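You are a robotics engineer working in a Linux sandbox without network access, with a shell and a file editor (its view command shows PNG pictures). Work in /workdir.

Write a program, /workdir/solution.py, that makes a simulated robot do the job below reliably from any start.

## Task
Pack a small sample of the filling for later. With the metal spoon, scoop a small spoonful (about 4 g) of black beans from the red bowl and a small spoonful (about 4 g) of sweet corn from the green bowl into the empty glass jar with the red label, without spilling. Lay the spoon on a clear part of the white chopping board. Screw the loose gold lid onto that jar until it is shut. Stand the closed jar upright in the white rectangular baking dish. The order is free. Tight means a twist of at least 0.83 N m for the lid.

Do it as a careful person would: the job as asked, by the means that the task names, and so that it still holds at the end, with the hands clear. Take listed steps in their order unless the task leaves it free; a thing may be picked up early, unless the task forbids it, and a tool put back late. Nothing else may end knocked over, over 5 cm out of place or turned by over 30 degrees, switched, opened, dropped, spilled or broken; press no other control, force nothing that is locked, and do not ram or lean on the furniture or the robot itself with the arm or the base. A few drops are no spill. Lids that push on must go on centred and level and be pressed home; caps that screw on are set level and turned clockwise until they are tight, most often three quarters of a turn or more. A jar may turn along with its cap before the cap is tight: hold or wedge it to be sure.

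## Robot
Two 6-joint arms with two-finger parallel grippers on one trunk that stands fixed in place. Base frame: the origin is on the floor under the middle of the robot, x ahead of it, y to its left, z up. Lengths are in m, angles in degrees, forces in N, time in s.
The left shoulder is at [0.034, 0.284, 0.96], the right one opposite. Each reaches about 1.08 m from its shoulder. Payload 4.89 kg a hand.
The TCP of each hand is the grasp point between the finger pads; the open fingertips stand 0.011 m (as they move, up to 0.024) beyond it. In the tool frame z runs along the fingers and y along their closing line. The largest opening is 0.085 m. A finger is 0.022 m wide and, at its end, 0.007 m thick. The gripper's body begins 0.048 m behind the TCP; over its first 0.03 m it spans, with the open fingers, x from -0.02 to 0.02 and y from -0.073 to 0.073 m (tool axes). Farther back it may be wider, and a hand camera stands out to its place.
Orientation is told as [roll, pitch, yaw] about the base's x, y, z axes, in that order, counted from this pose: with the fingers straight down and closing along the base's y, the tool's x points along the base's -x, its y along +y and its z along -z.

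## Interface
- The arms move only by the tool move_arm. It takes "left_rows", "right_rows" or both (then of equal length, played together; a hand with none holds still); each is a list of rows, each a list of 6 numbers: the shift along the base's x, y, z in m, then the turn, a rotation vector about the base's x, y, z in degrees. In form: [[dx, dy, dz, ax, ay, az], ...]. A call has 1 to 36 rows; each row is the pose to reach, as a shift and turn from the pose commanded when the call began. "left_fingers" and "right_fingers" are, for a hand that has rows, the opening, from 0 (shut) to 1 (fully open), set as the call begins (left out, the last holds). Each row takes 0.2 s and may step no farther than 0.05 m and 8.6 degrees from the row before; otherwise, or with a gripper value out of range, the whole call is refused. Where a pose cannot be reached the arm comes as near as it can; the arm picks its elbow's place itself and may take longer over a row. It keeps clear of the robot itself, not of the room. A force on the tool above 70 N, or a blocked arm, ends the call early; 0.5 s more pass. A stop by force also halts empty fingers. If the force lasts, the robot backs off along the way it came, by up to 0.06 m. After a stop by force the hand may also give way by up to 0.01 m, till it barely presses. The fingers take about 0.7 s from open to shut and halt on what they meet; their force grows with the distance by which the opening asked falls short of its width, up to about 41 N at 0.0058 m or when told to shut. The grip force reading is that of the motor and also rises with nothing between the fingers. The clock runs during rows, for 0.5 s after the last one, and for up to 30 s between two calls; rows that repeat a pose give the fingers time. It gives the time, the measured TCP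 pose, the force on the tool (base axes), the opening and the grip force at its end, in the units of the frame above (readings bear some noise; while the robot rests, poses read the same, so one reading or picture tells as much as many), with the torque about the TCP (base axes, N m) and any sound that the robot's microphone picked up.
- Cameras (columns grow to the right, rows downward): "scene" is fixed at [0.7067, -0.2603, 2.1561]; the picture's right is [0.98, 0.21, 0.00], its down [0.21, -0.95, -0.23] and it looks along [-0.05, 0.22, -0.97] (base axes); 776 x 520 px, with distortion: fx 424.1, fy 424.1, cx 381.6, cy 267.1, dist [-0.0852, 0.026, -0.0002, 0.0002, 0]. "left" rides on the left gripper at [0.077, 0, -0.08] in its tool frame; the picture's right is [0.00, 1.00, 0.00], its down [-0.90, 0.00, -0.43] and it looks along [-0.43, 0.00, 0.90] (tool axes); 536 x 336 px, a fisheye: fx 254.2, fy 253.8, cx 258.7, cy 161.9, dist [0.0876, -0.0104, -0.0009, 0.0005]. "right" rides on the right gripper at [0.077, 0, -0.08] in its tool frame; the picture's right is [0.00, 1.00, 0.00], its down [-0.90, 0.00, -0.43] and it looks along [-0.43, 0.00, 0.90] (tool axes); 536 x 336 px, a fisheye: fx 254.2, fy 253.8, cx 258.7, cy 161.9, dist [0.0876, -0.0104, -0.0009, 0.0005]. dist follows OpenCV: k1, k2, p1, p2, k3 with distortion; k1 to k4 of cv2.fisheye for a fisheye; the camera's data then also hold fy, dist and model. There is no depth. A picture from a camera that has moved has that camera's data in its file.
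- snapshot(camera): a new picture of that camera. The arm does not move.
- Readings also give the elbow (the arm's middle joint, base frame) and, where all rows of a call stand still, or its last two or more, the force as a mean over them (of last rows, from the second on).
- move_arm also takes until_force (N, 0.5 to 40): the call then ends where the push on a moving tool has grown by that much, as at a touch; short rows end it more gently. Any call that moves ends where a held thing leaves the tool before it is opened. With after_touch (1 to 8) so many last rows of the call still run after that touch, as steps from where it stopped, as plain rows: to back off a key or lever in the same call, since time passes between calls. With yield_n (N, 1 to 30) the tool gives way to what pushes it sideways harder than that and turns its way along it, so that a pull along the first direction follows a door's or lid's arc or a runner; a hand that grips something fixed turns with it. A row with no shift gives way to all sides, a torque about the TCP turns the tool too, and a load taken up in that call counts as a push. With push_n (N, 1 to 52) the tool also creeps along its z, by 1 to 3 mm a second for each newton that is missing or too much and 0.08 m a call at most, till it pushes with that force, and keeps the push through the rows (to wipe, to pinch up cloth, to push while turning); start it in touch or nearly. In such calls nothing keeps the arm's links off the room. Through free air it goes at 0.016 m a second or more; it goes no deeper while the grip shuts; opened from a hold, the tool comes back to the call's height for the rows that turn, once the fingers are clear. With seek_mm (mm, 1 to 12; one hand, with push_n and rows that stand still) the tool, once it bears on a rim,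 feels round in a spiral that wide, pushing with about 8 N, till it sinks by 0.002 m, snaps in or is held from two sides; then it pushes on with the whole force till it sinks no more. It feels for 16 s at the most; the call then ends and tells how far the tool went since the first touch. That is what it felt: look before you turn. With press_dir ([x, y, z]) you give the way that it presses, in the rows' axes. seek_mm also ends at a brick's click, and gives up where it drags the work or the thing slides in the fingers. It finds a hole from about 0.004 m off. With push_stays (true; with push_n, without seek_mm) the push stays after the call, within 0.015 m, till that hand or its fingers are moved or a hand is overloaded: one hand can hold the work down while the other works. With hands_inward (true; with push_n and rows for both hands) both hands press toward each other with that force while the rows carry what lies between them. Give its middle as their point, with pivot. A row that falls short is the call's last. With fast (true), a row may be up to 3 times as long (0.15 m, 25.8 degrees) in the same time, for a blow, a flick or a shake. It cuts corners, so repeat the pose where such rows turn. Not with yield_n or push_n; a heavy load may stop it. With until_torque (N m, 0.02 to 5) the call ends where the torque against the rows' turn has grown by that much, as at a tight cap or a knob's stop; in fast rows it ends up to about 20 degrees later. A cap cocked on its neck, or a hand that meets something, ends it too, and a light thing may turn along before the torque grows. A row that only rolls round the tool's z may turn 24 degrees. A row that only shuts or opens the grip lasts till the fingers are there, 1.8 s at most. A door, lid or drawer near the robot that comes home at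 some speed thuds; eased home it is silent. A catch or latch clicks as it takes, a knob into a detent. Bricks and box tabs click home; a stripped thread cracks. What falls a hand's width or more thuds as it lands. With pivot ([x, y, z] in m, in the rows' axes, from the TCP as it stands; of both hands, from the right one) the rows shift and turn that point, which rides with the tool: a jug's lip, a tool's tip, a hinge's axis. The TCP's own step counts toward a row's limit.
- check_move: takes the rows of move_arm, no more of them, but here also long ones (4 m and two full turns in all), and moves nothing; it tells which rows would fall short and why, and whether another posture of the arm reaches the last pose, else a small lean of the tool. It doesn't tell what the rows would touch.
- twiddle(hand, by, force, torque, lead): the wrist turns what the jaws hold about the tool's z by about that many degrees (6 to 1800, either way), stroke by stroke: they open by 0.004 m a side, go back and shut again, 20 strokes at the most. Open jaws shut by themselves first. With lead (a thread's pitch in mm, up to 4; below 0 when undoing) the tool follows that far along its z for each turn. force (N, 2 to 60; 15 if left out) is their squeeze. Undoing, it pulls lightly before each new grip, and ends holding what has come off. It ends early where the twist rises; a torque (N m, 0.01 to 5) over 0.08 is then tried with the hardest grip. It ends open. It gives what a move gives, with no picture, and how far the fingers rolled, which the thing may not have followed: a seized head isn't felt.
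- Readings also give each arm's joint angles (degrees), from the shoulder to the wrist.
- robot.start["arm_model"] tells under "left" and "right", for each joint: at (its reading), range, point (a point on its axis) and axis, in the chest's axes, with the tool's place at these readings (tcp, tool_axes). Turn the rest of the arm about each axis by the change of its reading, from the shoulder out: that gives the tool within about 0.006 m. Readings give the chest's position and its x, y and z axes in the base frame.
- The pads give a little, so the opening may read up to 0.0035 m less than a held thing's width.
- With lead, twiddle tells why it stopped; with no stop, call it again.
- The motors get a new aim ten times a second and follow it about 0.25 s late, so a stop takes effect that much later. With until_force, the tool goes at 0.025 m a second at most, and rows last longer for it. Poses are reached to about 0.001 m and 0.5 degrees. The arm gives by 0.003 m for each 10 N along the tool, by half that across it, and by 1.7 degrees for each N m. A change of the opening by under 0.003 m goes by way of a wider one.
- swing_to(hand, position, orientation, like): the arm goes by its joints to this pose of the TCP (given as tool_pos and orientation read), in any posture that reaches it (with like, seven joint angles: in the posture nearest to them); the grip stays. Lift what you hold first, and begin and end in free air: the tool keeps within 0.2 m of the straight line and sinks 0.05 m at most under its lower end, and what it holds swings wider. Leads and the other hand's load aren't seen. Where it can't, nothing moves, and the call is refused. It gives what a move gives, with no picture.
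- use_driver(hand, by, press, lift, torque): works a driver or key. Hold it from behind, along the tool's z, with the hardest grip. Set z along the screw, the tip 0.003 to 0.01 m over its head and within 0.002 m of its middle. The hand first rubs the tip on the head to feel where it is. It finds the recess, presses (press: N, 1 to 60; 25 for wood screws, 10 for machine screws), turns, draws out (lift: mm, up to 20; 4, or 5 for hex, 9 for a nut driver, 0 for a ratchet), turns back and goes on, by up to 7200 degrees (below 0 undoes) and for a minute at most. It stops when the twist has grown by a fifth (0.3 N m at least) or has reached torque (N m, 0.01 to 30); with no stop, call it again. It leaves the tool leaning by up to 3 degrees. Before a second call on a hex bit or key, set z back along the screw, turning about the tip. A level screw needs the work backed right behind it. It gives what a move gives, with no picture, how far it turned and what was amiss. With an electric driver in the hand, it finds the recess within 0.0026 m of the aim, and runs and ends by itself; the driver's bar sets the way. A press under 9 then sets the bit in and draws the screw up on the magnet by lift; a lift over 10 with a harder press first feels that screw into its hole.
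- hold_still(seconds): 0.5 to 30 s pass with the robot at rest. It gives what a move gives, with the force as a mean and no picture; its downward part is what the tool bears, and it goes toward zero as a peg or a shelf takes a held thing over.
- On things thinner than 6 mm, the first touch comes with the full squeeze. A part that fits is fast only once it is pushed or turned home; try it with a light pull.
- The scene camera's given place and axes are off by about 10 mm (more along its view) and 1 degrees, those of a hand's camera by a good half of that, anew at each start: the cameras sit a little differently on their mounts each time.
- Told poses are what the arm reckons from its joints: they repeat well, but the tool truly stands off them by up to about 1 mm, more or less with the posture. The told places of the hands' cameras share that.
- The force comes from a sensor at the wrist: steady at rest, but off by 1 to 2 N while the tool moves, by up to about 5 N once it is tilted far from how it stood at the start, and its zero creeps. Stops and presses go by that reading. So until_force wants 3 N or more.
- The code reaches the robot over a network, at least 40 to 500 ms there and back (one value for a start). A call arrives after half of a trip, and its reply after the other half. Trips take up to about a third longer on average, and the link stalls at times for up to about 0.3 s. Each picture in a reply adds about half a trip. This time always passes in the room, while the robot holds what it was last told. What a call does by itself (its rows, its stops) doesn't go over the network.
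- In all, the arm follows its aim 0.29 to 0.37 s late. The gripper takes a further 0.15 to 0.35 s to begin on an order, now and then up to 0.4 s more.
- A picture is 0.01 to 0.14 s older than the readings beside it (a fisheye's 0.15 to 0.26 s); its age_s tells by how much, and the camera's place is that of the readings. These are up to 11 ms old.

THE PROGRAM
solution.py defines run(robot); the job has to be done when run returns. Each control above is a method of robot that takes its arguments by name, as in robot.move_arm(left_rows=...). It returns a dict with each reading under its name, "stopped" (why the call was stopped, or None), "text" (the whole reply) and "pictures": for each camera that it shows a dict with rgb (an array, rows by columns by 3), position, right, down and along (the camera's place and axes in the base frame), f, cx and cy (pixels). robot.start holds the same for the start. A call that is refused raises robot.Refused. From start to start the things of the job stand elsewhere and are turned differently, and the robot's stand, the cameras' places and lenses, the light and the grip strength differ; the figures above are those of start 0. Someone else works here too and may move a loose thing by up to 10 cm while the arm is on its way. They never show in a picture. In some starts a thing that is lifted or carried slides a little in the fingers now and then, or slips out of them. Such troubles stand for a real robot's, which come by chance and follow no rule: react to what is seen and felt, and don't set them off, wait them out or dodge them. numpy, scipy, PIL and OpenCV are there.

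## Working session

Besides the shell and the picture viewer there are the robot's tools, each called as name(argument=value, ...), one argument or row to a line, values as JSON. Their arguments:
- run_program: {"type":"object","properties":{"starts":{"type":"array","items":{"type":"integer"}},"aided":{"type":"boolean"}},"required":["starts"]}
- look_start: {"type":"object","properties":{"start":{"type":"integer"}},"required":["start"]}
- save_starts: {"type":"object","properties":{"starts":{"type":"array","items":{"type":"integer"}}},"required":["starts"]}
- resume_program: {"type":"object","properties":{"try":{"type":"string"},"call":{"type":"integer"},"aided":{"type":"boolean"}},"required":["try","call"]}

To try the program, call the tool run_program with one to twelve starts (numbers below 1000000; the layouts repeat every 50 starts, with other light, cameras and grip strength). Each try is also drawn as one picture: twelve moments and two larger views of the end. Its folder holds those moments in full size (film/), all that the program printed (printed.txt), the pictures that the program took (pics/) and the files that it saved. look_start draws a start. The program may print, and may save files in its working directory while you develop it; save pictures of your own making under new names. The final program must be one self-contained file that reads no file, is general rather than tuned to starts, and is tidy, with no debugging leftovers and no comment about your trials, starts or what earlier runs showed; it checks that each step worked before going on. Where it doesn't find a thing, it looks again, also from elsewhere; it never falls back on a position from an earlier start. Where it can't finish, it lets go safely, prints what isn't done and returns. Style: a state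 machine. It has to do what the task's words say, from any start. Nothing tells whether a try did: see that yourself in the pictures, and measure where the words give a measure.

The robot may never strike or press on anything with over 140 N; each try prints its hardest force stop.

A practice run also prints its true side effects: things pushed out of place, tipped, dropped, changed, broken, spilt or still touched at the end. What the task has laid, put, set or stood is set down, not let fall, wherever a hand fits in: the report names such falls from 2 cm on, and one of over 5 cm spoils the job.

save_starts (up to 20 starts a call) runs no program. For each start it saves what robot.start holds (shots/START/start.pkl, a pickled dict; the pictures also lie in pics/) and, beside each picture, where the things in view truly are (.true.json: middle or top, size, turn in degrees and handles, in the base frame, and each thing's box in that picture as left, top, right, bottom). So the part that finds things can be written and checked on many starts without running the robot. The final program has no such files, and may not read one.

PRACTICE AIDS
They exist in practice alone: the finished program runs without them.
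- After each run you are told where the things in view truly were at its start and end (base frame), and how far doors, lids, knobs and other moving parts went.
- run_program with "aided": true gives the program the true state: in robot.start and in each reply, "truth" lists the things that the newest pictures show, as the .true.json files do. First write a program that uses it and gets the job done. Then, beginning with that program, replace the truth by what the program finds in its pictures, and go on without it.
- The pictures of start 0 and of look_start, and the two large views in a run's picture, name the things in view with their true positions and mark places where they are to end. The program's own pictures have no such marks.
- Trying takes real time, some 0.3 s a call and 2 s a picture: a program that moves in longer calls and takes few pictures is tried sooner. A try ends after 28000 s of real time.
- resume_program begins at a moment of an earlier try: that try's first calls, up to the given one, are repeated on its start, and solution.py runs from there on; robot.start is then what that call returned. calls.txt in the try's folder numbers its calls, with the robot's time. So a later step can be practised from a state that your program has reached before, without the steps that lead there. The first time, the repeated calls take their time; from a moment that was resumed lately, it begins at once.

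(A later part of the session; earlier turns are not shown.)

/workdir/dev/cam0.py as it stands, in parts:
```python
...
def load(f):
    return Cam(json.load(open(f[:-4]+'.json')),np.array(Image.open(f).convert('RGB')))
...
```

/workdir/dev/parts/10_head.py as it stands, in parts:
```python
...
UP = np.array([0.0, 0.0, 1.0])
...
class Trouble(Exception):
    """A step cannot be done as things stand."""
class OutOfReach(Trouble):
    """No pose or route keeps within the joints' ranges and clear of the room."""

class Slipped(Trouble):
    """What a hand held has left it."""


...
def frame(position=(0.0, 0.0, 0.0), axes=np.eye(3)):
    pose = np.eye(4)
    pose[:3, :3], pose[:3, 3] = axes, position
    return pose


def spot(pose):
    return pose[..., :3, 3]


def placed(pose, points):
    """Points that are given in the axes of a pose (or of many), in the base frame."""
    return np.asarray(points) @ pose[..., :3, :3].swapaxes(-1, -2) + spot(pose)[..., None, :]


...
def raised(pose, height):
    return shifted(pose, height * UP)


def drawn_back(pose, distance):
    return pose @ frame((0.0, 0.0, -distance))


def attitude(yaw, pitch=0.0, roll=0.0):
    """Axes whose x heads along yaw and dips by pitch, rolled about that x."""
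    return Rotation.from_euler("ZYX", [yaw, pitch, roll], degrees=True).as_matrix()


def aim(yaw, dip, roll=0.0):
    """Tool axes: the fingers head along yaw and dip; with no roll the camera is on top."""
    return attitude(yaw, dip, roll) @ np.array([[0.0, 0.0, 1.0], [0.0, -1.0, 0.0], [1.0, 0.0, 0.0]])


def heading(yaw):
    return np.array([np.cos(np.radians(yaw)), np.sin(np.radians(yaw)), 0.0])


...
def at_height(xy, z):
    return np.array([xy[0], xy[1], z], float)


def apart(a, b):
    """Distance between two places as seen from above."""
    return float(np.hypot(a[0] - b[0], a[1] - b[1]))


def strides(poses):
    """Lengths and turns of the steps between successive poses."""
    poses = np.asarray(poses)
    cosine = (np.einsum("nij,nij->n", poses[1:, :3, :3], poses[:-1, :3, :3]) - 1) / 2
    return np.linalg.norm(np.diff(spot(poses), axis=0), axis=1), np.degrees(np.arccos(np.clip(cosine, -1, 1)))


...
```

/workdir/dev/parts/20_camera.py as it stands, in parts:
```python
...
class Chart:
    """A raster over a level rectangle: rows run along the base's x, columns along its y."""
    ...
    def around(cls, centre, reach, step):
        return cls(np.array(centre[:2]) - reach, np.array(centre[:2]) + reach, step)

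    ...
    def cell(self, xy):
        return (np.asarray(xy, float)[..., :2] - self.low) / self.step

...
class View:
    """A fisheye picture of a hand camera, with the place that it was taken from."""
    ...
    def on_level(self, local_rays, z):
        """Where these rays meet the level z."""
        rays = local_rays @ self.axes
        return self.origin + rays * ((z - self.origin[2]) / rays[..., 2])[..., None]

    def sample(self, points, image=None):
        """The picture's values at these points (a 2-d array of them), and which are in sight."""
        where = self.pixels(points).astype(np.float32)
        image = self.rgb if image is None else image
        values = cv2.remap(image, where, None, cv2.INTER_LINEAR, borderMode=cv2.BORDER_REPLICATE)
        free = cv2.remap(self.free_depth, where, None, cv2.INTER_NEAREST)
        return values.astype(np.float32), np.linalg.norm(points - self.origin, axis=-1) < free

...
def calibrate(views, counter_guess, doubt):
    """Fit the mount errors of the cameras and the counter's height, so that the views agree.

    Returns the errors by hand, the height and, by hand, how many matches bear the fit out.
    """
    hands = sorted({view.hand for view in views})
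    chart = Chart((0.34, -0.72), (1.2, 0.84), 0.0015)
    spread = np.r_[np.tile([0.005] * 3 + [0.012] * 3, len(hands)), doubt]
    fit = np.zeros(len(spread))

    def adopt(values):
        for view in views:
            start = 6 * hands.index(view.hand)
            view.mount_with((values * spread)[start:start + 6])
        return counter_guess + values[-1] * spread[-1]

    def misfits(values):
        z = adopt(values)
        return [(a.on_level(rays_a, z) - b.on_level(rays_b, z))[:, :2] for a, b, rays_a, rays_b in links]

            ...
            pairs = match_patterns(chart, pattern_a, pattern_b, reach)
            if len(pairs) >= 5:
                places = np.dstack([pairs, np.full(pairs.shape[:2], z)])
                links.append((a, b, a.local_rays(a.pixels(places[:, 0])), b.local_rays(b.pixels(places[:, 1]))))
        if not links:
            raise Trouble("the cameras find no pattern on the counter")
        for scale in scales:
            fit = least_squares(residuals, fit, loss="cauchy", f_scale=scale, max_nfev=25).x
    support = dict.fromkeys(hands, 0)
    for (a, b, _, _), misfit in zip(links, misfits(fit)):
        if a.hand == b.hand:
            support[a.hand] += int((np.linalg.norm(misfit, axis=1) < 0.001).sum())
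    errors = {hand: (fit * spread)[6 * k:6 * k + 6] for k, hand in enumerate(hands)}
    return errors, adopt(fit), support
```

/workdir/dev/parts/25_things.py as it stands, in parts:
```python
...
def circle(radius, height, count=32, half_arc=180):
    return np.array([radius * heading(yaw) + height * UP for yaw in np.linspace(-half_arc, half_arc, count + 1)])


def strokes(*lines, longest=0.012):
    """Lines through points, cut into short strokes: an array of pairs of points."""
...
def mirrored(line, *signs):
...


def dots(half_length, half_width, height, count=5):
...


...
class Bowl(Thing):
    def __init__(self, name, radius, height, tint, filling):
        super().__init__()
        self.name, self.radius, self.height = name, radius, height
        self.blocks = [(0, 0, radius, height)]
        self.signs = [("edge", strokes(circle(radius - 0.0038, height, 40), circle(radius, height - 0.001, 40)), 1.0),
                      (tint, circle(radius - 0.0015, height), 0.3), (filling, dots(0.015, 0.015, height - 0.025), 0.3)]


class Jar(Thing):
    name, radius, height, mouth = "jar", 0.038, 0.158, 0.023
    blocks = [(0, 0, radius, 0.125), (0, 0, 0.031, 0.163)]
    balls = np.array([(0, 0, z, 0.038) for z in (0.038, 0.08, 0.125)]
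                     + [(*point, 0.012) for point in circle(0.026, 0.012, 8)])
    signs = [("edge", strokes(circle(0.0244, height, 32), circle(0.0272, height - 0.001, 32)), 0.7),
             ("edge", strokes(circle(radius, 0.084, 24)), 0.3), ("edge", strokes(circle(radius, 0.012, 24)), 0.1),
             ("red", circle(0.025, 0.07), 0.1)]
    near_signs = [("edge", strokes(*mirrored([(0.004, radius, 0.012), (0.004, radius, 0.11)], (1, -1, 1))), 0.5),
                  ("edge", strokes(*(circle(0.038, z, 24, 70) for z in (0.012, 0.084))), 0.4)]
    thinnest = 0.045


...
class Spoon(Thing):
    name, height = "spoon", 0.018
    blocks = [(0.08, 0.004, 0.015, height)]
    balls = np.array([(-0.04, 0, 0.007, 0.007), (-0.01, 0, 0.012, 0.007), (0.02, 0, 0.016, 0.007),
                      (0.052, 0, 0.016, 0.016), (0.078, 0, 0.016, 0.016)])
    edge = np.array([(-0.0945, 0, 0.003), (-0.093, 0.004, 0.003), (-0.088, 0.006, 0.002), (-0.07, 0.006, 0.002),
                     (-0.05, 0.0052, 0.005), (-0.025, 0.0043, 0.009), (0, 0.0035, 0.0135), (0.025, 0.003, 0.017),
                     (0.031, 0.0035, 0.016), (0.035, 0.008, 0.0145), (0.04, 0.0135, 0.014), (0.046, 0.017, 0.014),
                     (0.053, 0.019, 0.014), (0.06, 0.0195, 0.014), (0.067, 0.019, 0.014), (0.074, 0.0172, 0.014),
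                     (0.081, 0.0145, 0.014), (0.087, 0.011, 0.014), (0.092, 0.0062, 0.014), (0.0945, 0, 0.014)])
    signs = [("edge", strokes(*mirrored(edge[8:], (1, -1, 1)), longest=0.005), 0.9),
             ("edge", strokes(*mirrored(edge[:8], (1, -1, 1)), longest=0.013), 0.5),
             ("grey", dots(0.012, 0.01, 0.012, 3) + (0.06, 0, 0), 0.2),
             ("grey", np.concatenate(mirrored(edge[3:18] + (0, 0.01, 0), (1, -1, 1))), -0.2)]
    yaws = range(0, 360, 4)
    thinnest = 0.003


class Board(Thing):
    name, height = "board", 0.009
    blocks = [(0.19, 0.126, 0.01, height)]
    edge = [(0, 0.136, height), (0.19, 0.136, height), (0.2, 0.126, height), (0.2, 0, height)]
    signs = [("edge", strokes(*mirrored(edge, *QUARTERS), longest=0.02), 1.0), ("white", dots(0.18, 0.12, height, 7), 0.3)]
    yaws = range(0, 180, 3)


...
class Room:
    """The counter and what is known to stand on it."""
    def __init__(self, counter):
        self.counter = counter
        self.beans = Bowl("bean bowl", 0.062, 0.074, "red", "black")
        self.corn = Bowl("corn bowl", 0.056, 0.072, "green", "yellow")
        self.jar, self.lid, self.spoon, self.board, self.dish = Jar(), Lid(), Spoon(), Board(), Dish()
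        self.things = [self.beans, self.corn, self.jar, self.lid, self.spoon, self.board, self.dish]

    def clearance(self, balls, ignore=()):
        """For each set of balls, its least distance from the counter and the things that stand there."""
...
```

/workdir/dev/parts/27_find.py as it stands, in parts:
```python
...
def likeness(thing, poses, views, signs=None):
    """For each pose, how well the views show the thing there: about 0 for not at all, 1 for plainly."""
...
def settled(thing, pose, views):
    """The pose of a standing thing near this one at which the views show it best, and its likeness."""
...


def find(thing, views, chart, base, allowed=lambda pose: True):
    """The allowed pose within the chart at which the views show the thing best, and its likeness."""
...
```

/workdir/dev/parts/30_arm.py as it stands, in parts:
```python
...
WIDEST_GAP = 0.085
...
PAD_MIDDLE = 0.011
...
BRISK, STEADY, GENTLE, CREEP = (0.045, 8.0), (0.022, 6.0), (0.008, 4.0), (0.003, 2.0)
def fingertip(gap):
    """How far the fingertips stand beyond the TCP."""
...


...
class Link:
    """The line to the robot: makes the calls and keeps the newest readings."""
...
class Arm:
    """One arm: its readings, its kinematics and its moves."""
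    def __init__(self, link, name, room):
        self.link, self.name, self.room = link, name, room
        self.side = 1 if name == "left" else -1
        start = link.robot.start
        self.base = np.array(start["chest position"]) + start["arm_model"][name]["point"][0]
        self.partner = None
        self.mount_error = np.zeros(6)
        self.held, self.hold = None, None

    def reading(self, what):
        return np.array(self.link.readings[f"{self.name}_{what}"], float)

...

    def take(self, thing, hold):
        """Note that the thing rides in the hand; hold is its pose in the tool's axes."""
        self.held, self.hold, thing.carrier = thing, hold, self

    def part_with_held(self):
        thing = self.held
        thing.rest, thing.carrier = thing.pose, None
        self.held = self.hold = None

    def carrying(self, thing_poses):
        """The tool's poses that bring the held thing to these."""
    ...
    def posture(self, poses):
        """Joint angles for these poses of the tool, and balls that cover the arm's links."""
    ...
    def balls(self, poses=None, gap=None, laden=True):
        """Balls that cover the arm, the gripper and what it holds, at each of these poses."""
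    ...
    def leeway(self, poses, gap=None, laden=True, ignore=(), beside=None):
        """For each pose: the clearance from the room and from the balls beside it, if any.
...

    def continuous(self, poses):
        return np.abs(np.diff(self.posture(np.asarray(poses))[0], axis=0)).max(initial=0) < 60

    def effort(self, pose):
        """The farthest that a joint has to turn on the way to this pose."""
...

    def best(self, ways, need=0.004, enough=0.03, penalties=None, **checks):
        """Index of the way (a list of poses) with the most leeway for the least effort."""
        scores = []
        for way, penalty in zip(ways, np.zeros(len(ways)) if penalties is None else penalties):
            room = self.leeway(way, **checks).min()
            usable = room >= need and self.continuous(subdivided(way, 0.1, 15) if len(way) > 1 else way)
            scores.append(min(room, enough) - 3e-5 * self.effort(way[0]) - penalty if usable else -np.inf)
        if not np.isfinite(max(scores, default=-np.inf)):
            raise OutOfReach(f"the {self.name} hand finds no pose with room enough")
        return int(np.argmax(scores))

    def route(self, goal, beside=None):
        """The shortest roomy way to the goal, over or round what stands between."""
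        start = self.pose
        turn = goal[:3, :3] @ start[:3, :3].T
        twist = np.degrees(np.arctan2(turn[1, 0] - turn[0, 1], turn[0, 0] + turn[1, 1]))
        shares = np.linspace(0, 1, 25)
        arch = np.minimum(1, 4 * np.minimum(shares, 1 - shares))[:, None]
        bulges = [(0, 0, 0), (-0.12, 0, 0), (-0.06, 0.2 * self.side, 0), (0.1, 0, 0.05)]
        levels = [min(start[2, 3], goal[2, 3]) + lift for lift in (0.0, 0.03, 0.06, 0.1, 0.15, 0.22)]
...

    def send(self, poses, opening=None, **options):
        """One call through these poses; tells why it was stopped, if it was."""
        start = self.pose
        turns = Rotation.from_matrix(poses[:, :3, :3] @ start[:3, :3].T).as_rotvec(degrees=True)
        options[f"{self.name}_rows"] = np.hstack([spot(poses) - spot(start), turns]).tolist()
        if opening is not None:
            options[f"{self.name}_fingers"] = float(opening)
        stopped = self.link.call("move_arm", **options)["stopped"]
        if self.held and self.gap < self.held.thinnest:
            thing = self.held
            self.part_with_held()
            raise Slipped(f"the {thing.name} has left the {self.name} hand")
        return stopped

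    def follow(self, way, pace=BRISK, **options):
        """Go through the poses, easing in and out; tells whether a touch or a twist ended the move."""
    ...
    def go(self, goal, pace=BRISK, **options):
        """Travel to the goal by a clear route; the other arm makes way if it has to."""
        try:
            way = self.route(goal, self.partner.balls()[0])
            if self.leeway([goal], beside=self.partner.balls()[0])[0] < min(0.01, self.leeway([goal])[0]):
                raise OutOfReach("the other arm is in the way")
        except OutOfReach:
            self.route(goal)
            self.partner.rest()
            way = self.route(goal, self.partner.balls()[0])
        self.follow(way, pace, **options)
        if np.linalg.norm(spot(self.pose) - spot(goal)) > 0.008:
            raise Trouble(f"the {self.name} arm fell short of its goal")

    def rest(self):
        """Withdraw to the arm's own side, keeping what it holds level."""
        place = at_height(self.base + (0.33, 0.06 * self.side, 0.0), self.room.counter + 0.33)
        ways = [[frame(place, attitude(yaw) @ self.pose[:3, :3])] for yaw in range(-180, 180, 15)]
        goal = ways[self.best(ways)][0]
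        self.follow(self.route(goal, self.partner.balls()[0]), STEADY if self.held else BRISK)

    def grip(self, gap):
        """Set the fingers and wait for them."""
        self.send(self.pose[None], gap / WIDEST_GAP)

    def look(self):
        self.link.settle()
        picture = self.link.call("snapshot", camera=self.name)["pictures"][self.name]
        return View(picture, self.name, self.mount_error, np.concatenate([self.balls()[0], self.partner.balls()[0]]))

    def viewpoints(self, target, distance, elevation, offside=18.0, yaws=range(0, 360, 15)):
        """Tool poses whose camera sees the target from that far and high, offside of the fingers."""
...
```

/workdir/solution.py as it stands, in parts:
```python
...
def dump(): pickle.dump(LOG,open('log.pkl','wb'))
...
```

View /tmp/a.png

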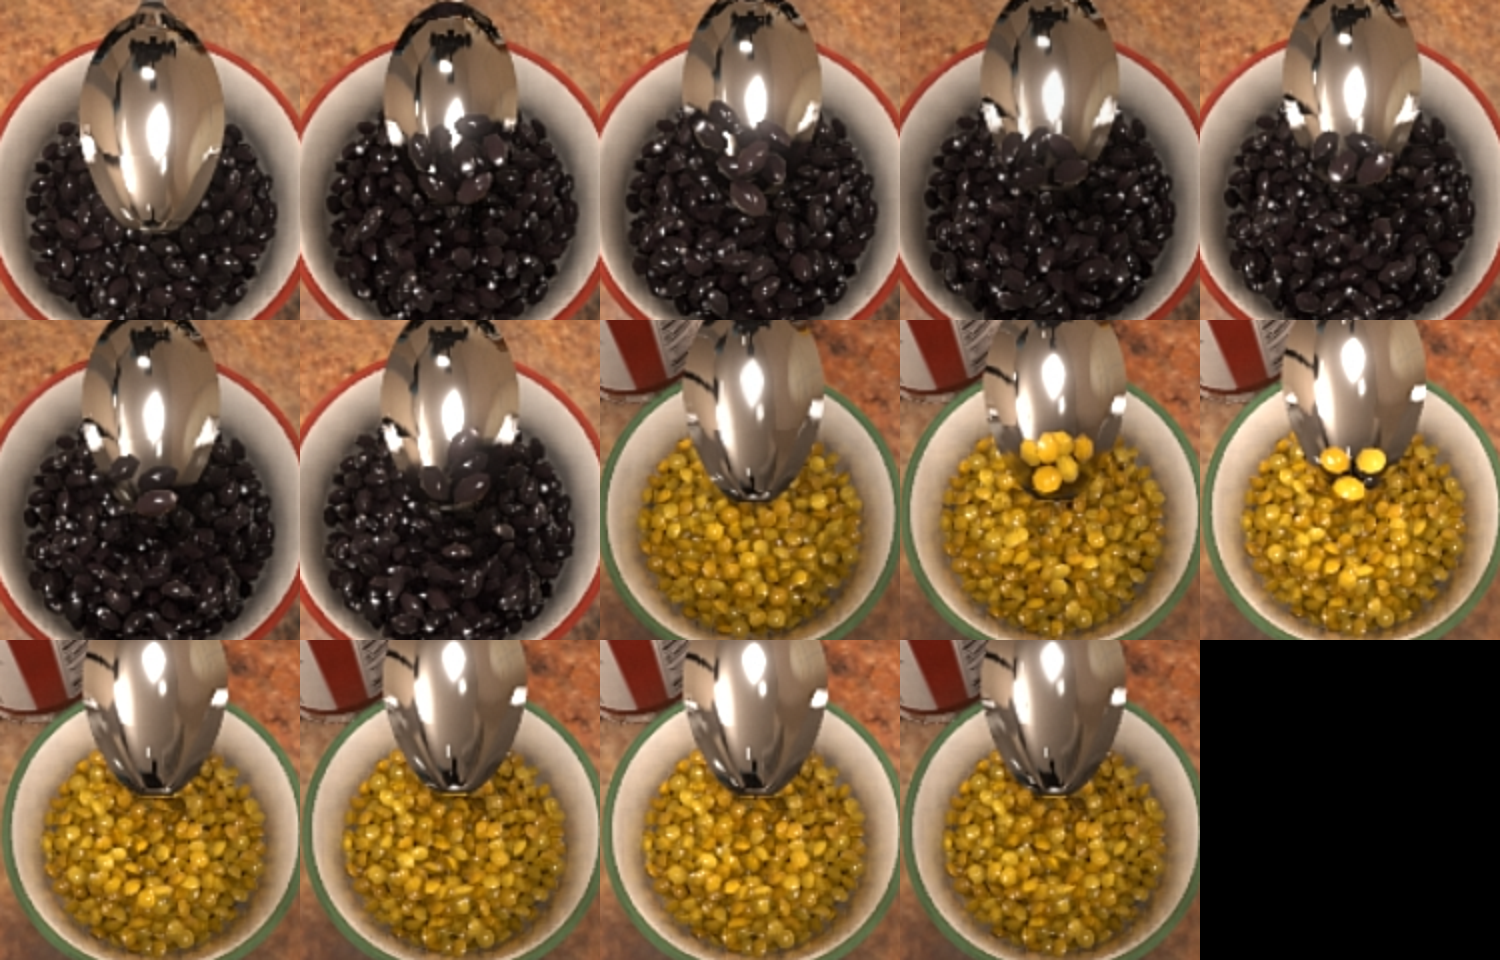

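```bash
cd /workdir; python3 - <<'EOF'
s=open('dev/parts/25_things.py').read()
s=s.replace('''    def __init__(self, name, radius, height, tint, filling):
        super().__init__()
        self.name, self.radius, self.height = name, radius, height
''','''    plain = 0.9

    def __init__(self, name, radius, height, tint, filling):
        super().__init__()
        self.name, self.radius, self.height, self.filling = name, radius, height, filling
        self.mouth, self.level = radius - 0.004, height - 0.035
''')
s=s.replace('''(circle(0.038, z, 24, 70) for z in (0.012, 0.084))), 0.4)]
    thinnest = 0.045''','''(circle(0.038, z, 24, 70) for z in (0.012, 0.084))), 0.4)]
    plain, thinnest = 0.6, 0.045''')
s=s.replace('''    signs = [("edge", strokes(*mirrored(edge[8:], (1, -1, 1)), longest=0.005), 0.9),
             ("edge", strokes(*mirrored(edge[:8], (1, -1, 1)), longest=0.013), 0.5),
             ("grey", dots(0.012, 0.01, 0.012, 3) + (0.06, 0, 0), 0.2),
             ("grey", np.concatenate(mirrored(edge[3:18] + (0, 0.01, 0), (1, -1, 1))), -0.2)]
    yaws = range(0, 360, 4)
    thinnest = 0.003
''','''    tip = edge[-1]
    underside = np.array([(0, 0), (-0.005, -0.006), (-0.015, -0.011), (-0.029, -0.014), (-0.045, -0.012),
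                          (-0.055, -0.006), (-0.061, 0), (-0.07, 0.002), (-0.0945, -0.0015), (-0.145, -0.01),
                          (-0.175, -0.014), (-0.189, -0.013)])      # along and up, from the tip
    outline = [("edge", strokes(*mirrored(edge[8:], (1, -1, 1)), longest=0.005), 0.9),
               ("edge", strokes(*mirrored(edge[:8], (1, -1, 1)), longest=0.013), 0.7)]
    signs = outline + [("grey", dots(0.012, 0.01, 0.012, 3) + (0.06, 0, 0), 0.2),
                       ("grey", np.concatenate(mirrored(edge[3:18] + (0, 0.01, 0), (1, -1, 1))), -0.2),
                       ("red", edge * (1, 0, 1), -0.7)]
    yaws = range(0, 360, 4)
    plain, thinnest = 0.72, 0.003
''')
s=s.replace('''height, 7), 0.3)]
    yaws = range(0, 180, 3)''','''height, 7), 0.3)]
    yaws, plain = range(0, 180, 3), 0.92''')
open('dev/parts/25_things.py','w').write(s)

s=open('dev/parts/20_camera.py').read()
s=s.replace('''    Returns the errors by hand, the height and, by hand, how many matches bear the fit out.''','''    Returns the errors by hand, the height, and the places at which they see bare counter.''')
a=s.index('    support = dict.fromkeys')
s=s[:a]+'''    bare = np.concatenate([a.on_level(rays, z)[np.linalg.norm(misfit, axis=1) < 0.001]
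                           for (a, _, rays, _), misfit in zip(links, misfits(fit))])
    errors = {hand: (fit * spread)[6 * k:6 * k + 6] for k, hand in enumerate(hands)}
    return errors, adopt(fit), bare
'''
open('dev/parts/20_camera.py','w').write(s)

s=open('dev/parts/30_arm.py').read()
a=s.index('    def best(self'); b=s.index('    def route(')
s=s[:a]+'''    def ranked(self, ways, penalties=None, need=0.004, **checks):
        """Indices of the usable ways (lists of poses), those with most leeway for least effort first."""
        scores = {}
        for k, way in enumerate(ways):
            room = self.leeway(way, **checks).min()
            if room >= need and self.continuous(way):
                scores[k] = min(room, 0.03) - 3e-5 * self.effort(way[0]) - (penalties[k] if penalties else 0.0)
        return sorted(scores, key=scores.get, reverse=True)

    def best(self, ways, penalties=None, **checks):
        for k in self.ranked(ways, penalties, **checks):
            return ways[k]
        raise OutOfReach(f"the {self.name} hand finds no pose with room enough")

'''+s[b:]
s=s.replace('''    def continuous(self, poses):
        return np.abs(np.diff(self.posture(np.asarray(poses))[0], axis=0)).max(initial=0) < 60
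''','''    def continuous(self, poses):
        return np.abs(np.diff(self.posture(np.asarray(poses))[0], axis=0)).max(initial=0) < 90
''')
s=s.replace('''        except OutOfReach:
            self.route(goal)
''','''        except OutOfReach:
            if self.partner.anchored:
                raise
            self.route(goal)
''')
s=s.replace('''        self.held, self.hold = None, None

''','''        self.held, self.hold = None, None
        self.anchored = False           # it steadies something and may not make way

''')
s=s.replace('''        self.held = self.hold = None
''','''        self.held, self.hold, self.anchored = None, None, False
''')
s=s.replace('''        goal = ways[self.best(ways)][0]
        self.follow(self.route(goal,''','''        self.follow(self.route(self.best(ways)[0],''')
s=s.replace('''        return View(picture, self.name, self.mount_error, np.concatenate([self.balls()[0], self.partner.balls()[0]]))''','''        return self.view_of(picture)

    def view_of(self, picture):
        robot_balls = np.concatenate([arm.balls(laden=False)[0] for arm in (self, self.partner)])
        return View(picture, self.name, self.mount_error, robot_balls)''')
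s=s.replace('''    def take(self, thing, hold):
        """Note that the thing rides in the hand; hold is its pose in the tool's axes."""
        self.held, self.hold, thing.carrier = thing, hold, self
''','''    def take(self, thing):
        """Note that the thing now rides in this hand."""
        pose = thing.pose
        if thing.carrier:
            thing.carrier.part_with_held()
        self.held, self.hold, thing.carrier = thing, np.linalg.inv(self.pose) @ pose, self
''')
s=s.replace('''            raise Slipped(f"the {thing.name} has left the {self.name} hand")''','''            raise Lost(thing, f"has left the {self.name} hand")''')
s=s.replace('''        self.send(self.pose[None], gap / WIDEST_GAP)''','''        self.send(self.pose[None], gap)''')
s=s.replace('''    def send(self, poses, opening=None, **options):''','''    def send(self, poses, gap=None, **options):''')
s=s.replace('''        if opening is not None:
            options[f"{self.name}_fingers"] = float(opening)''','''        if gap is not None:
            options[f"{self.name}_fingers"] = float(gap / WIDEST_GAP)''')
open('dev/parts/30_arm.py','w').write(s.rstrip()+'\n\n\n')

s=open('dev/parts/10_head.py').read()
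s=s.replace('''class Slipped(Trouble):
    """What a hand held has left it."""
''','''class Lost(Trouble):
    """A thing is not where it was thought to be."""

    def __init__(self, thing, how):
        super().__init__(f"the {thing.name} {how}")
        self.thing = thing
''')
open('dev/parts/10_head.py','w').write(s)
EOF
cat > dev/parts/35_ways.py <<'EOF'
# ---------------------------------------------------------------- ways of the spoon

SPOONFUL = 4.0
SPOON_GRIP = frame((-0.078, 0.0, 0.003), aim(0, 18)) @ frame((0.0, 0.0, -PAD_MIDDLE))


def spoon_at(tip, yaw, pitch, roll=0.0):
    return frame(tip, attitude(yaw, pitch, roll)) @ frame(-Spoon.tip)


def least_pitch(behind, above):
    """The flattest pitch at which the spoon clears a rim that far behind and above its tip."""
    for pitch in np.arange(0.0, 89.0, 0.5):
        along, _, up = attitude(0, pitch) @ np.insert(Spoon.underside, 1, 0, axis=1)[::-1].T
        if np.interp(-behind, along, up) >= above + 0.003 / np.cos(np.radians(pitch)):
            return pitch
    return 89.0


def course(vessel, keys):
    """Fill in a course of the tip (rows: ahead of the axis, height, pitch, roll) so that it clears the rim."""
    keys = np.array([(*key, 0.0)[:4] for key in keys])
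    marks = np.r_[0, np.cumsum(np.ceil(np.abs(np.diff(keys, axis=0) / (0.005, 0.005, 5, 10)).max(1)))]
    rows = np.column_stack([np.interp(np.arange(marks[-1] + 1), marks, values) for values in keys.T])
    rows[:, 2] = [max(pitch, least_pitch(ahead + vessel.mouth, vessel.height - z)) for ahead, z, pitch, _ in rows]
    return rows


def spoon_way(vessel, yaw, rows):
    return np.array([spoon_at(vessel.place + ahead * heading(yaw) + z * UP, yaw, pitch, roll)
                     for ahead, z, pitch, roll in rows])


def showing(bowl):
    """Where the spoon is held up to the cameras."""
    return 0.0, bowl.height + 0.06, 10


def scooping(bowl, depth):
    """Dip the tip that deep into the filling, push it to the far wall and lift it along the wall."""
    level, wall, bottom = bowl.level, bowl.mouth - 0.0085, bowl.level - depth
    return course(bowl, [showing(bowl), (-0.01, level + 0.03, 45), (-0.016, level + 0.012, 52), (-0.003, bottom, 52),
                         (0.012, bottom, 38), (wall - 0.02, bottom, 25), (wall - 0.005, bottom + 0.003, 20),
                         (wall - 0.002, level + 0.004, 15), (wall, level + 0.014, 10), (wall, bowl.height + 0.002, 5),
                         (wall - 0.01, bowl.height + 0.025, 5), showing(bowl)])


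def emptying(bowl, way_round):
    """Roll the spoon over, low in the bowl, so that its load falls back."""
    low = (0.02, bowl.level + 0.024, 35)
    return course(bowl, [showing(bowl), low, (*low, 80 * way_round), (0.01, bowl.height + 0.02, 25, 30 * way_round),
                         showing(bowl)])


def pouring(jar):
    """From just short of the jar, put the tip into its mouth and tip the spoon."""
    keys = [(-0.025, 0.04, 10), (0.012, 0.027, 15), (0.012, 0.006, 25), (0.012, -0.005, 38), (0.008, -0.013, 50),
            (0.008, -0.018, 62), (0.008, -0.018, 68)]
    return course(jar, [(ahead, jar.height + z, pitch) for ahead, z, pitch in keys])


def load_on(spoon_pose, view, filling):
    """The area of the spoon's bowl that the filling covers, in square mm."""
    chart = Chart((0.03, -0.026), (0.102, 0.026), 0.0005)
    points = chart.points(0.013)
    inside = np.zeros(chart.shape, np.uint8)
    rim = np.concatenate([Spoon.edge[10:], (Spoon.edge[10:] * (1, -1, 1))[::-1]])
    cv2.fillPoly(inside, [np.round(chart.cell(rim)[:, ::-1]).astype(np.int32)], 1)
    tint, _ = view.sample(placed(spoon_pose, points), view.tints[filling])
    return float((tint * inside).sum() * 0.25)


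EOF
cat > dev/parts/40_job.py <<'EOF'
# ---------------------------------------------------------------- the job

USUAL_COUNTER = 0.9
WORK_AREA = Chart((0.38, -0.58), (1.1, 0.72), 0.0025)
# Where the left hand looks at the counter from: x, y, height, yaw, dip.  The right hand mirrors it.
TOUR = [(0.58, 0.42, 0.33, 180, 90), (0.62, 0.36, 0.27, 270, 60), (0.78, 0.32, 0.31, 290, 55),
        (0.62, 0.24, 0.27, 80, 72)]
HOVER = 0.07
TIGHT = 1.05


class Job:
    """The state machine.  Each state is a method that does and checks one step and returns the next state."""

    def __init__(self, robot):
        self.link, self.room = Link(robot), Room(USUAL_COUNTER)
        self.left, self.right = self.arms = [Arm(self.link, name, self.room) for name in ("left", "right")]
        self.left.partner, self.right.partner = self.right, self.left
        self.views = [arm.view_of(robot.start["pictures"][arm.name]) for arm in self.arms]
        self.bare = None
        self.to_scoop = [self.room.beans, self.room.corn]
        self.depth = {bowl: 0.003 for bowl in self.to_scoop}
        self.holder = self.capper = None
        self.done = set()

    def run(self):
        state = self.survey
        while state:
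            state = state()

    # -- looking

    def tour(self, arms, shift=(0.0, 0.0, 0.0), turn=0.0):
        views = []
        for (x, y, height, yaw, dip), arm in itertools.product(TOUR, arms):
            place = np.array([x, arm.side * y, self.room.counter + height]) + shift
            try:
                arm.go(frame(place, aim(arm.side * (yaw + turn), dip)))
            except OutOfReach:
                continue
            views.append(arm.look())
        return views

    def locate(self, thing, views, chart, base=0.0):
        """Find the thing in the views, on a surface that high over the counter; tells whether it was seen."""
        def allowed(pose):
            return base > 0 or self.room.clearance(np.array([[*spot(pose) + 0.005 * UP, 0.0]]), (thing,)) > 0.004

        fits = [find(thing, views, chart, self.room.counter + base, allowed)]
        if thing.rest is not None:
            fits.append(settled(thing, frame(at_height(thing.place, self.room.counter + base), attitude(thing.yaw)), views))
        pose, score = max(fits, key=lambda fit: fit[1])
        if score >= thing.plain:
            thing.rest = pose
        return score >= thing.plain

    def sight(self, thing, views, base=0.0):
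        """Find the thing again near its last place; tells how far it has moved."""
        before = thing.pose
        if not self.locate(thing, views, Chart.around(thing.place, 0.13, 0.0025), base):
            raise Lost(thing, "is not to be seen at its place")
        return apart(spot(before), thing.place)

    def view_from(self, arm, target, distance, elevation, offside=10.0):
        ways = [[pose] for pose in arm.viewpoints(target, distance, elevation, offside)]
        beside = arm.partner.balls()[0] if arm.partner.anchored else None
        arm.go(arm.best(ways, need=0.012, beside=beside)[0])
        return arm.look()

    def refit_spoon(self, views):
        """Find how the spoon sits in the hand: it may have slid, or turned about the pads."""
        spoon = self.room.spoon
        arm = spoon.carrier
        pads = arm.pose @ frame((0.0, 0.0, PAD_MIDDLE))
        turned = np.array([pads @ frame(axes=attitude(0, pitch)) @ np.linalg.inv(pads) @ spoon.pose
                           for pitch in np.arange(-24, 24.1, 0.75)])
        slides = np.array([frame((x, y, 0.0)) for x in np.arange(-0.014, 0.0141, 0.002) for y in (-0.0015, 0, 0.0015)])
        guesses = (turned[:, None] @ slides).reshape(-1, 4, 4)

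        def score(poses):
            return likeness(spoon, poses, views, spoon.outline)

        moves = np.diag([0.001, 0.0007, 0.001, 0.0, 0.7, 0.5])[[0, 1, 2, 4, 5]]
        pose, likeliest = climb(score, guesses[score(guesses).argmax()], moves, rounds=2)
        if likeliest < 0.5:
            raise Trouble("the spoon is not to be seen in the hand")
        arm.hold = np.linalg.inv(arm.pose) @ pose

    # -- states

    def survey(self):
        """Look the counter over, calibrate the cameras on it and find the things."""
        room = self.room
        self.views += self.tour(self.arms)
        self.calibrate(doubt=0.03)
        for thing in room.things:
            if not self.locate(thing, self.views, WORK_AREA):
                raise Lost(thing, "is not to be seen")
        return self.feel_counter

    def calibrate(self, doubt):
        errors, self.room.counter, self.bare = calibrate(self.views, self.room.counter, doubt)
        for arm in self.arms:
            arm.mount_error = errors[arm.name]

    def feel_counter(self):
        """Touch bare counter with each hand for its true height, and calibrate again with that."""
        room, heights = self.room, []
        for arm in self.arms:
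            places = sorted(self.bare, key=lambda place: apart(place, (0.65, 0.3 * arm.side)))
            free = room.clearance(np.insert(np.array(places)[:, None] + 0.02 * UP, 3, 0, axis=2) + (0, 0, 1, 0) * np.array(0), ())
            ways = [[frame(place + height * UP, aim(arm.side * yaw, 90)) for height in (0.09, 0.045)]
                    for place in places[:300:5] for yaw in (45, 225)]
            above, low = arm.best(ways, [0.0001 * k for k in range(len(ways))], gap=0.0)
            arm.go(above, gap=0.0)
            self.views.append(arm.look())
            arm.follow([low], STEADY)
            if not arm.follow([raised(low, -0.04)], CREEP, until_force=4):
                raise Trouble("the counter is not at the height at which it was seen")
            heights.append(arm.pose[2, 3] - fingertip(0.0))
            arm.follow([raised(above, 0.04)], BRISK, gap=WIDEST_GAP)
            arm.follow([raised(above, 0.04) @ frame(axes=attitude(arm.side * 0))], BRISK)
        room.counter = float(np.min(heights))
        self.calibrate(doubt=0.0)
        for thing in room.things:
            thing.rest = settled(thing, frame(at_height(thing.place, room.counter), attitude(thing.yaw)), self.views)[0]
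        return self.pick_spoon

    def pick(self, arm, thing, grasps, gap, widths, penalties=None):
        """Take a flat thing from above, with a last look from just over it."""
        def way():
            ways = [[raised(grasp, HOVER), raised(grasp, 0.006)] for grasp in grasps()]
            beside = arm.partner.balls()[0] if arm.partner.anchored else None
            return arm.best(ways, penalties, gap=gap, ignore=(thing,), beside=beside, need=0.003)

        for _ in range(4):
            arm.go(way()[0], gap=gap)
            self.sight(thing, [arm.look()])
            above, near = way()
            lengths, turns = strides([arm.pose, above])
            if lengths[0] < 0.008 and turns[0] < 10:
                break
        else:
            raise Trouble(f"the {thing.name} does not stay in place")
        arm.follow([raised(near, 0.035)], STEADY)
        if arm.follow([raised(near, -0.006)], GENTLE, until_force=7):
            raise Lost(thing, "or something else is under a finger")
        arm.grip(0.0)
        if not widths[0] < arm.gap < widths[1]:
            raise Lost(thing, "is not squarely between the fingers")
        arm.take(thing)
        arm.follow([above], GENTLE)

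    def pick_spoon(self):
        spoon, turns = self.room.spoon, (0, -5, 5, -10, 10)

        def grasps():
            return [frame(spoon.place + 0.026 * UP, aim(spoon.yaw + turn, 90)) for turn in turns]

        self.pick(self.left, spoon, grasps, 0.036, (0.004, 0.013), [0.003 * abs(turn) for turn in turns])
        self.left.hold = np.linalg.inv(frame(0.026 * UP, aim(0, 90)))
        return self.pass_spoon

    def pass_spoon(self):
        """The left hand offers the handle, and the right hand takes it by its end."""
        room, giver, taker = self.room, self.left, self.right
        offers = [frame((x, y, room.counter + height), attitude(yaw, 15)) for height in (0.1, 0.16, 0.22)
                  for x in (0.55, 0.62, 0.69) for y in (0.15, 0.25, 0.35, 0.45) for yaw in (60, 90)]
        ways = [[drawn_back(offer @ SPOON_GRIP, 0.05), offer @ SPOON_GRIP] for offer in offers]
        usable = giver.ranked([[giver.carrying(offer)] for offer in offers], need=0.02)
        fall = [0.1 * offer[2, 3] + (0.0 if k in usable else 9.0) for k, offer in enumerate(offers)]
        order = taker.ranked(ways, fall, need=0.015, gap=0.04)
        if not order or order[0] not in usable:
            raise OutOfReach("the hands find no place to meet")
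        giver.go(giver.carrying(offers[order[0]]), STEADY)
        taker.go(drawn_back(room.spoon.pose @ SPOON_GRIP, 0.05), gap=0.04)
        self.refit_spoon([giver.look(), taker.look()])
        grip = room.spoon.pose @ SPOON_GRIP
        taker.follow([drawn_back(grip, 0.04), grip], GENTLE)
        taker.grip(0.0)
        if not 0.007 < taker.gap < 0.016:
            raise Trouble("the right hand has missed the spoon's handle")
        taker.take(room.spoon)
        giver.grip(0.05)
        giver.follow([drawn_back(giver.pose, 0.07)], STEADY, gap=WIDEST_GAP)
        return self.scoop

    def take_stations(self, vessel, rows, target, distance):
        """Bring the spoon to the start of a course, and the left camera to where it watches; gives the yaw."""
        yaws = range(-90, 181, 15)
        ways = [self.right.carrying(spoon_way(vessel, yaw, rows[::2])) for yaw in yaws]
        for k in self.right.ranked(ways, ignore=(vessel,), need=0.008):
            offsets = (0, -20, 20, -40, 40, -60, 60)
            posts = self.left.viewpoints(placed(self.right.hold_at(ways[k][0]), [target])[0], distance, 56, 18,
                                         [yaws[k] + 180 + offset for offset in offsets])
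            swept = self.right.balls(ways[k][::2]).reshape(-1, 4)
            for j in self.left.ranked([[post] for post in posts], [0.0004 * abs(offset) for offset in offsets],
                                      need=0.01, beside=swept):
                self.right.go(ways[k][0], STEADY)
                self.left.go(posts[j])
                return yaws[k]
        raise OutOfReach(f"the spoon finds no way into the {vessel.name}")

    def inspect(self, vessel):
        """Look at the spoon and at the vessel below it; gives the left view and how far the vessel has moved."""
        views = [self.left.look(), self.right.look()]
        self.refit_spoon(views)
        return views[0], self.sight(vessel, views)

    def scoop(self):
        bowl, arm = self.to_scoop[0], self.right
        rows = np.concatenate([scooping(bowl, 0.008), emptying(bowl, 1)])
        yaw = self.take_stations(bowl, rows, (0.07, 0.0, 0.012), 0.14)
        view, moved = self.inspect(bowl)
        if moved > 0.015:
            return self.scoop
        for depth in EXPERIMENT[bowl.filling]:
            arm.follow(arm.carrying(spoon_way(bowl, yaw, scooping(bowl, depth))), GENTLE)
            TAG[0] = f"load {bowl.filling} {depth}"
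            view, moved = self.inspect(bowl)
            print("load", bowl.name, depth, round(load_on(self.room.spoon.pose, view, bowl.filling)), self.link.readings["t"])
            if depth is not EXPERIMENT[bowl.filling][-1]:
                arm.follow(arm.carrying(spoon_way(bowl, yaw, emptying(bowl, 1))), (0.015, 8.0))
        return self.pour

    def pour(self):
        jar, arm = self.room.jar, self.right
        rows = pouring(jar)
        yaw = self.take_stations(jar, rows, (0.11, 0.0, -0.02), 0.19)
        view, moved = self.inspect(jar)
        if moved > 0.015:
            return self.pour
        way = arm.carrying(spoon_way(jar, yaw, rows))
        arm.follow(way, GENTLE)
        arm.follow(way[::-1], STEADY)
        view, moved = self.inspect(jar)
        self.to_scoop.pop(0)
        return self.scoop if self.to_scoop else None


def run(robot):
    Job(robot).run()
EOF
python3 - <<'EOF'
s=open('/workdir/dev/parts/40_job.py').read()
s=s.replace("""            free = room.clearance(np.insert(np.array(places)[:, None] + 0.02 * UP, 3, 0, axis=2) + (0, 0, 1, 0) * np.array(0), ())
""","").replace("""            arm.follow([raised(above, 0.04) @ frame(axes=attitude(arm.side * 0))], BRISK)
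""","").replace("self.right.hold_at(ways[k][0])","ways[k][0] @ self.right.hold")
open('/workdir/dev/parts/40_job.py','w').write(s)
s=open('/workdir/dev/parts/25_things.py').read()
s=s.replace("self.things = [self.beans, self.corn, self.jar, self.lid, self.spoon, self.board, self.dish]","self.things = [self.board, self.dish, self.beans, self.corn, self.jar, self.lid, self.spoon]")
open('/workdir/dev/parts/25_things.py','w').write(s)
EOF
cat > dev/logger.py <<'EOF'


# ---- development logging
import pickle, traceback, functools
LOG={'views':[],'events':[]}; TAG=['']; CTX={}
NAMES={'bean bowl':'bean bowl','corn bowl':'corn bowl','sauce jar':'jar','lid':'lid','spoon':'spoon','chopping board':'board','dish':'dish'}
np.set_printoptions(suppress=True,precision=4,linewidth=200)
def now(): return CTX['job'].link.readings['t']
def true_of(thing):
    for t in CTX['job'].link.readings.get('truth') or []:
        if NAMES.get(t['name'])==thing.name and (thing.name!='board' or 'top' in t): return t
_vinit=View.__init__
def _vlog(self,picture,hand,err,balls):
    _vinit(self,picture,hand,err,balls)
    e=dict(hand=hand,err=np.array(err),balls=balls.astype(np.float32),origin=self.told_origin,sum=int(self.rgb.sum()),tag=TAG[0])
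    job=CTX.get('job')
    if job and hasattr(job,'arms'):
        for A in job.arms: e[A.name]=dict(pose=A.pose,gap=A.gap,hold=A.hold,held=A.held.name if A.held else None)
        r=job.link.readings; e['t']=r['t']; e['truth']=r.get('truth')
        e['belief']={t.name:t.pose for t in job.room.things if t.rest is not None}; e['counter']=job.room.counter
    LOG['views'].append(e); self.entry=e; self.index=len(LOG['views'])-1
View.__init__=_vlog
_climb=climb
def climb(*a,**k):
    r=_climb(*a,**k); CTX.setdefault('scores',[]).append(r[1]); return r
def wrapm(name,after=None,before=None):
    f=getattr(Job,name)
    @functools.wraps(f)
    def g(self,*a,**k):
        c=before(self,*a,**k) if before else None
        r=f(self,*a,**k)
        if after: after(self,r,c,*a,**k)
        return r
    setattr(Job,name,g)
wrapm('__init__',before=lambda self,robot: CTX.update(job=self))
def err_of(thing):
    t=true_of(thing)
    if not t: return ''
    return 'err %s'%((thing.place[:2]-np.array(t.get('centre') or t['top'])[:2])*1000).round(1)
def _loc(self,r,c,thing,views,*a,**k):
    sc=sorted(CTX['scores'],reverse=True)
    print('  %.0f locate %s %s views %s best %.2f rest %s'%(now(),thing.name,r,[v.index for v in views][-2:],sc[0] if sc else 0,' '.join('%.2f'%s for s in sc[1:4])), (thing.place[:2].round(4),round(thing.yaw),err_of(thing)) if r else '')
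wrapm('locate',_loc,lambda self,*a,**k: CTX.update(scores=[]))
def _refit(self,r,c,views):
    sp=self.room.spoon; d=np.linalg.inv(c)@sp.pose
    for v in views: v.entry['spoon']=sp.pose
    t=true_of(sp)
    print('  %.0f refit %.2f views %s shift %s turn %s'%(now(),CTX['scores'][-1],[v.index for v in views],(spot(d)*1000).round(1),Rotation.from_matrix(d[:3,:3]).as_rotvec(True).round(1)), 'err %s'%((placed(sp.pose,[(0,0,0.009)])[0]-t['centre'])*1000).round(1) if t else '')
wrapm('refit_spoon',_refit,lambda self,views: self.room.spoon.pose)
wrapm('calibrate',lambda self,r,c,*a,**k: print('  calibrated from %.4f to %.4f'%(c,self.room.counter),len(self.bare),(self.left.mount_error*1000).round(1),(self.right.mount_error*1000).round(1)),lambda self,*a,**k:self.room.counter)
def snapshot_state(job,state):
    return dict(state=state,calls=CTX.get('calls',0),counter=job.room.counter,rest=[t.rest for t in job.room.things],
        arms=[(a.mount_error,a.held.name if a.held else None,a.hold,a.anchored) for a in job.arms],
        to_scoop=[b.name for b in job.to_scoop],done=set(job.done),holder=job.holder.name if job.holder else None)
def restore(job,s):
    job.room.counter=s['counter']; by={t.name:t for t in job.room.things}
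    for t,r in zip(job.room.things,s['rest']): t.rest=r
    for a,(e,h,hold,anch) in zip(job.arms,s['arms']):
        a.mount_error,a.hold,a.anchored=e,hold,anch
        if h: a.held=by[h]; by[h].carrier=a
    job.to_scoop=[by[n] for n in s['to_scoop']]; job.done=set(s['done'])
    if s['holder']: job.holder=getattr(job,s['holder']); job.capper=job.holder.partner
for _n in [n for n in 'survey feel_counter pick_spoon pass_spoon scoop pour lay_spoon hold_jar pick_lid set_lid tighten carry_jar grip_jar finish recover give_up'.split() if hasattr(Job,n)]:
    def _b(self,*a,_n=_n,**k):
        TAG[0]=_n; print('== %s t=%.0f call=%d'%(_n,now(),CTX.get('calls',0))); LOG['events'].append(snapshot_state(self,_n))
        if _n==globals().get('STOP_AT'): raise SystemExit
    wrapm(_n,before=_b)
_call=Link.call
def _lcall(self,control,**a):
    r=_call(self,control,**a); CTX['calls']=CTX.get('calls',0)+1
    if r.get('stopped'): print('  %.0f stop [%s] %s'%(r['t'],control,r['stopped'][:70]),'L',np.array(r['left_tool_pos']),np.array(r['left_force']),'R',np.array(r['right_tool_pos']),np.array(r['right_force']))
    return r
Link.call=_lcall
_run=run
def run(robot):
    try:
        if globals().get('RESUME'):
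            s=pickle.loads(RESUME); CTX['calls']=s['calls']
            robot.start.setdefault('arm_model',s['arm_model']); pics=robot.start.get('pictures') or {}
            view_of=Arm.view_of; Arm.view_of=lambda *a:None; robot.start['pictures']={'left':0,'right':0}
            job=Job(robot); Arm.view_of=view_of; job.views=[]; restore(job,s); job.run(getattr(job,s['state']))
        else:
            LOG['arm_model']=robot.start['arm_model']; _run(robot)
    except SystemExit: pass
    except Exception: traceback.print_exc(limit=-6)
    finally:
        print('end t=%.0f'%now()); pickle.dump(LOG,open('log.pkl','wb'))
EOF
cat > dev/build.py <<'EOF'
"""build.py [final] [extra=file] [resume=dir:state[:n]] [stop=state]"""
import sys,glob,pickle
opt=dict(a.split('=',1) if '=' in a else (a,1) for a in sys.argv[1:])
src=''.join(open(f).read().rstrip()+'\n\n\n' for f in sorted(glob.glob('/workdir/dev/parts/*.py'))).rstrip()+'\n'
if 'final' not in opt:
    if 'extra' in opt: src+='\n\n'+open(opt['extra']).read()
    src+=open('/workdir/dev/logger.py').read()
    if 'stop' in opt: src+='STOP_AT=%r\n'%opt['stop']
    if 'resume' in opt:
        d,state,*n=opt['resume'].split(':'); log=pickle.load(open(glob.glob('/workdir/'+d+'/**/log.pkl',recursive=True)[0],'rb'))
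        s=[e for e in log['events'] if e['state']==state][int(n[0]) if n else 0]; s['arm_model']=log.get('arm_model')
        src+='RESUME=%r\n'%pickle.dumps(s); print('resume',d,'call',s['calls'])
open('/workdir/solution.py','w').write(src); compile(src,'solution.py','exec')
EOF
sed -i 's/    def run(self):\n        state = self.survey//' dev/parts/40_job.py
python3 - <<'EOF'
s=open('/workdir/dev/parts/40_job.py').read()
s=s.replace("""    def run(self):
        state = self.survey
""","""    def run(self, state):
""").replace("    Job(robot).run()","    job = Job(robot)\n    job.run(job.survey)")
open('/workdir/dev/parts/40_job.py','w').write(s)
EOF
echo "EXPERIMENT={'black':[0.0,0.003,0.0061],'yellow':[0.003,0.006,0.0091]}" > /tmp/x.py
python3 dev/build.py extra=/tmp/x.py; python3 -c "import solution"; head -20 runs/013_start51/calls.txt
```

```text
1 2.8 s move_arm
2 2.9 s snapshot
3 5.3 s move_arm
4 5.4 s snapshot
5 9.0 s move_arm
6 9.1 s snapshot
7 12.8 s move_arm
8 12.9 s snapshot
9 15.1 s move_arm
10 15.2 s snapshot
11 17.4 s move_arm
12 17.5 s snapshot
13 19.6 s move_arm
14 19.7 s snapshot
15 21.9 s move_arm
16 22.1 s snapshot
17 23.9 s move_arm
18 24.0 s snapshot
19 27.0 s move_arm
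20 28.8 s move_arm
```

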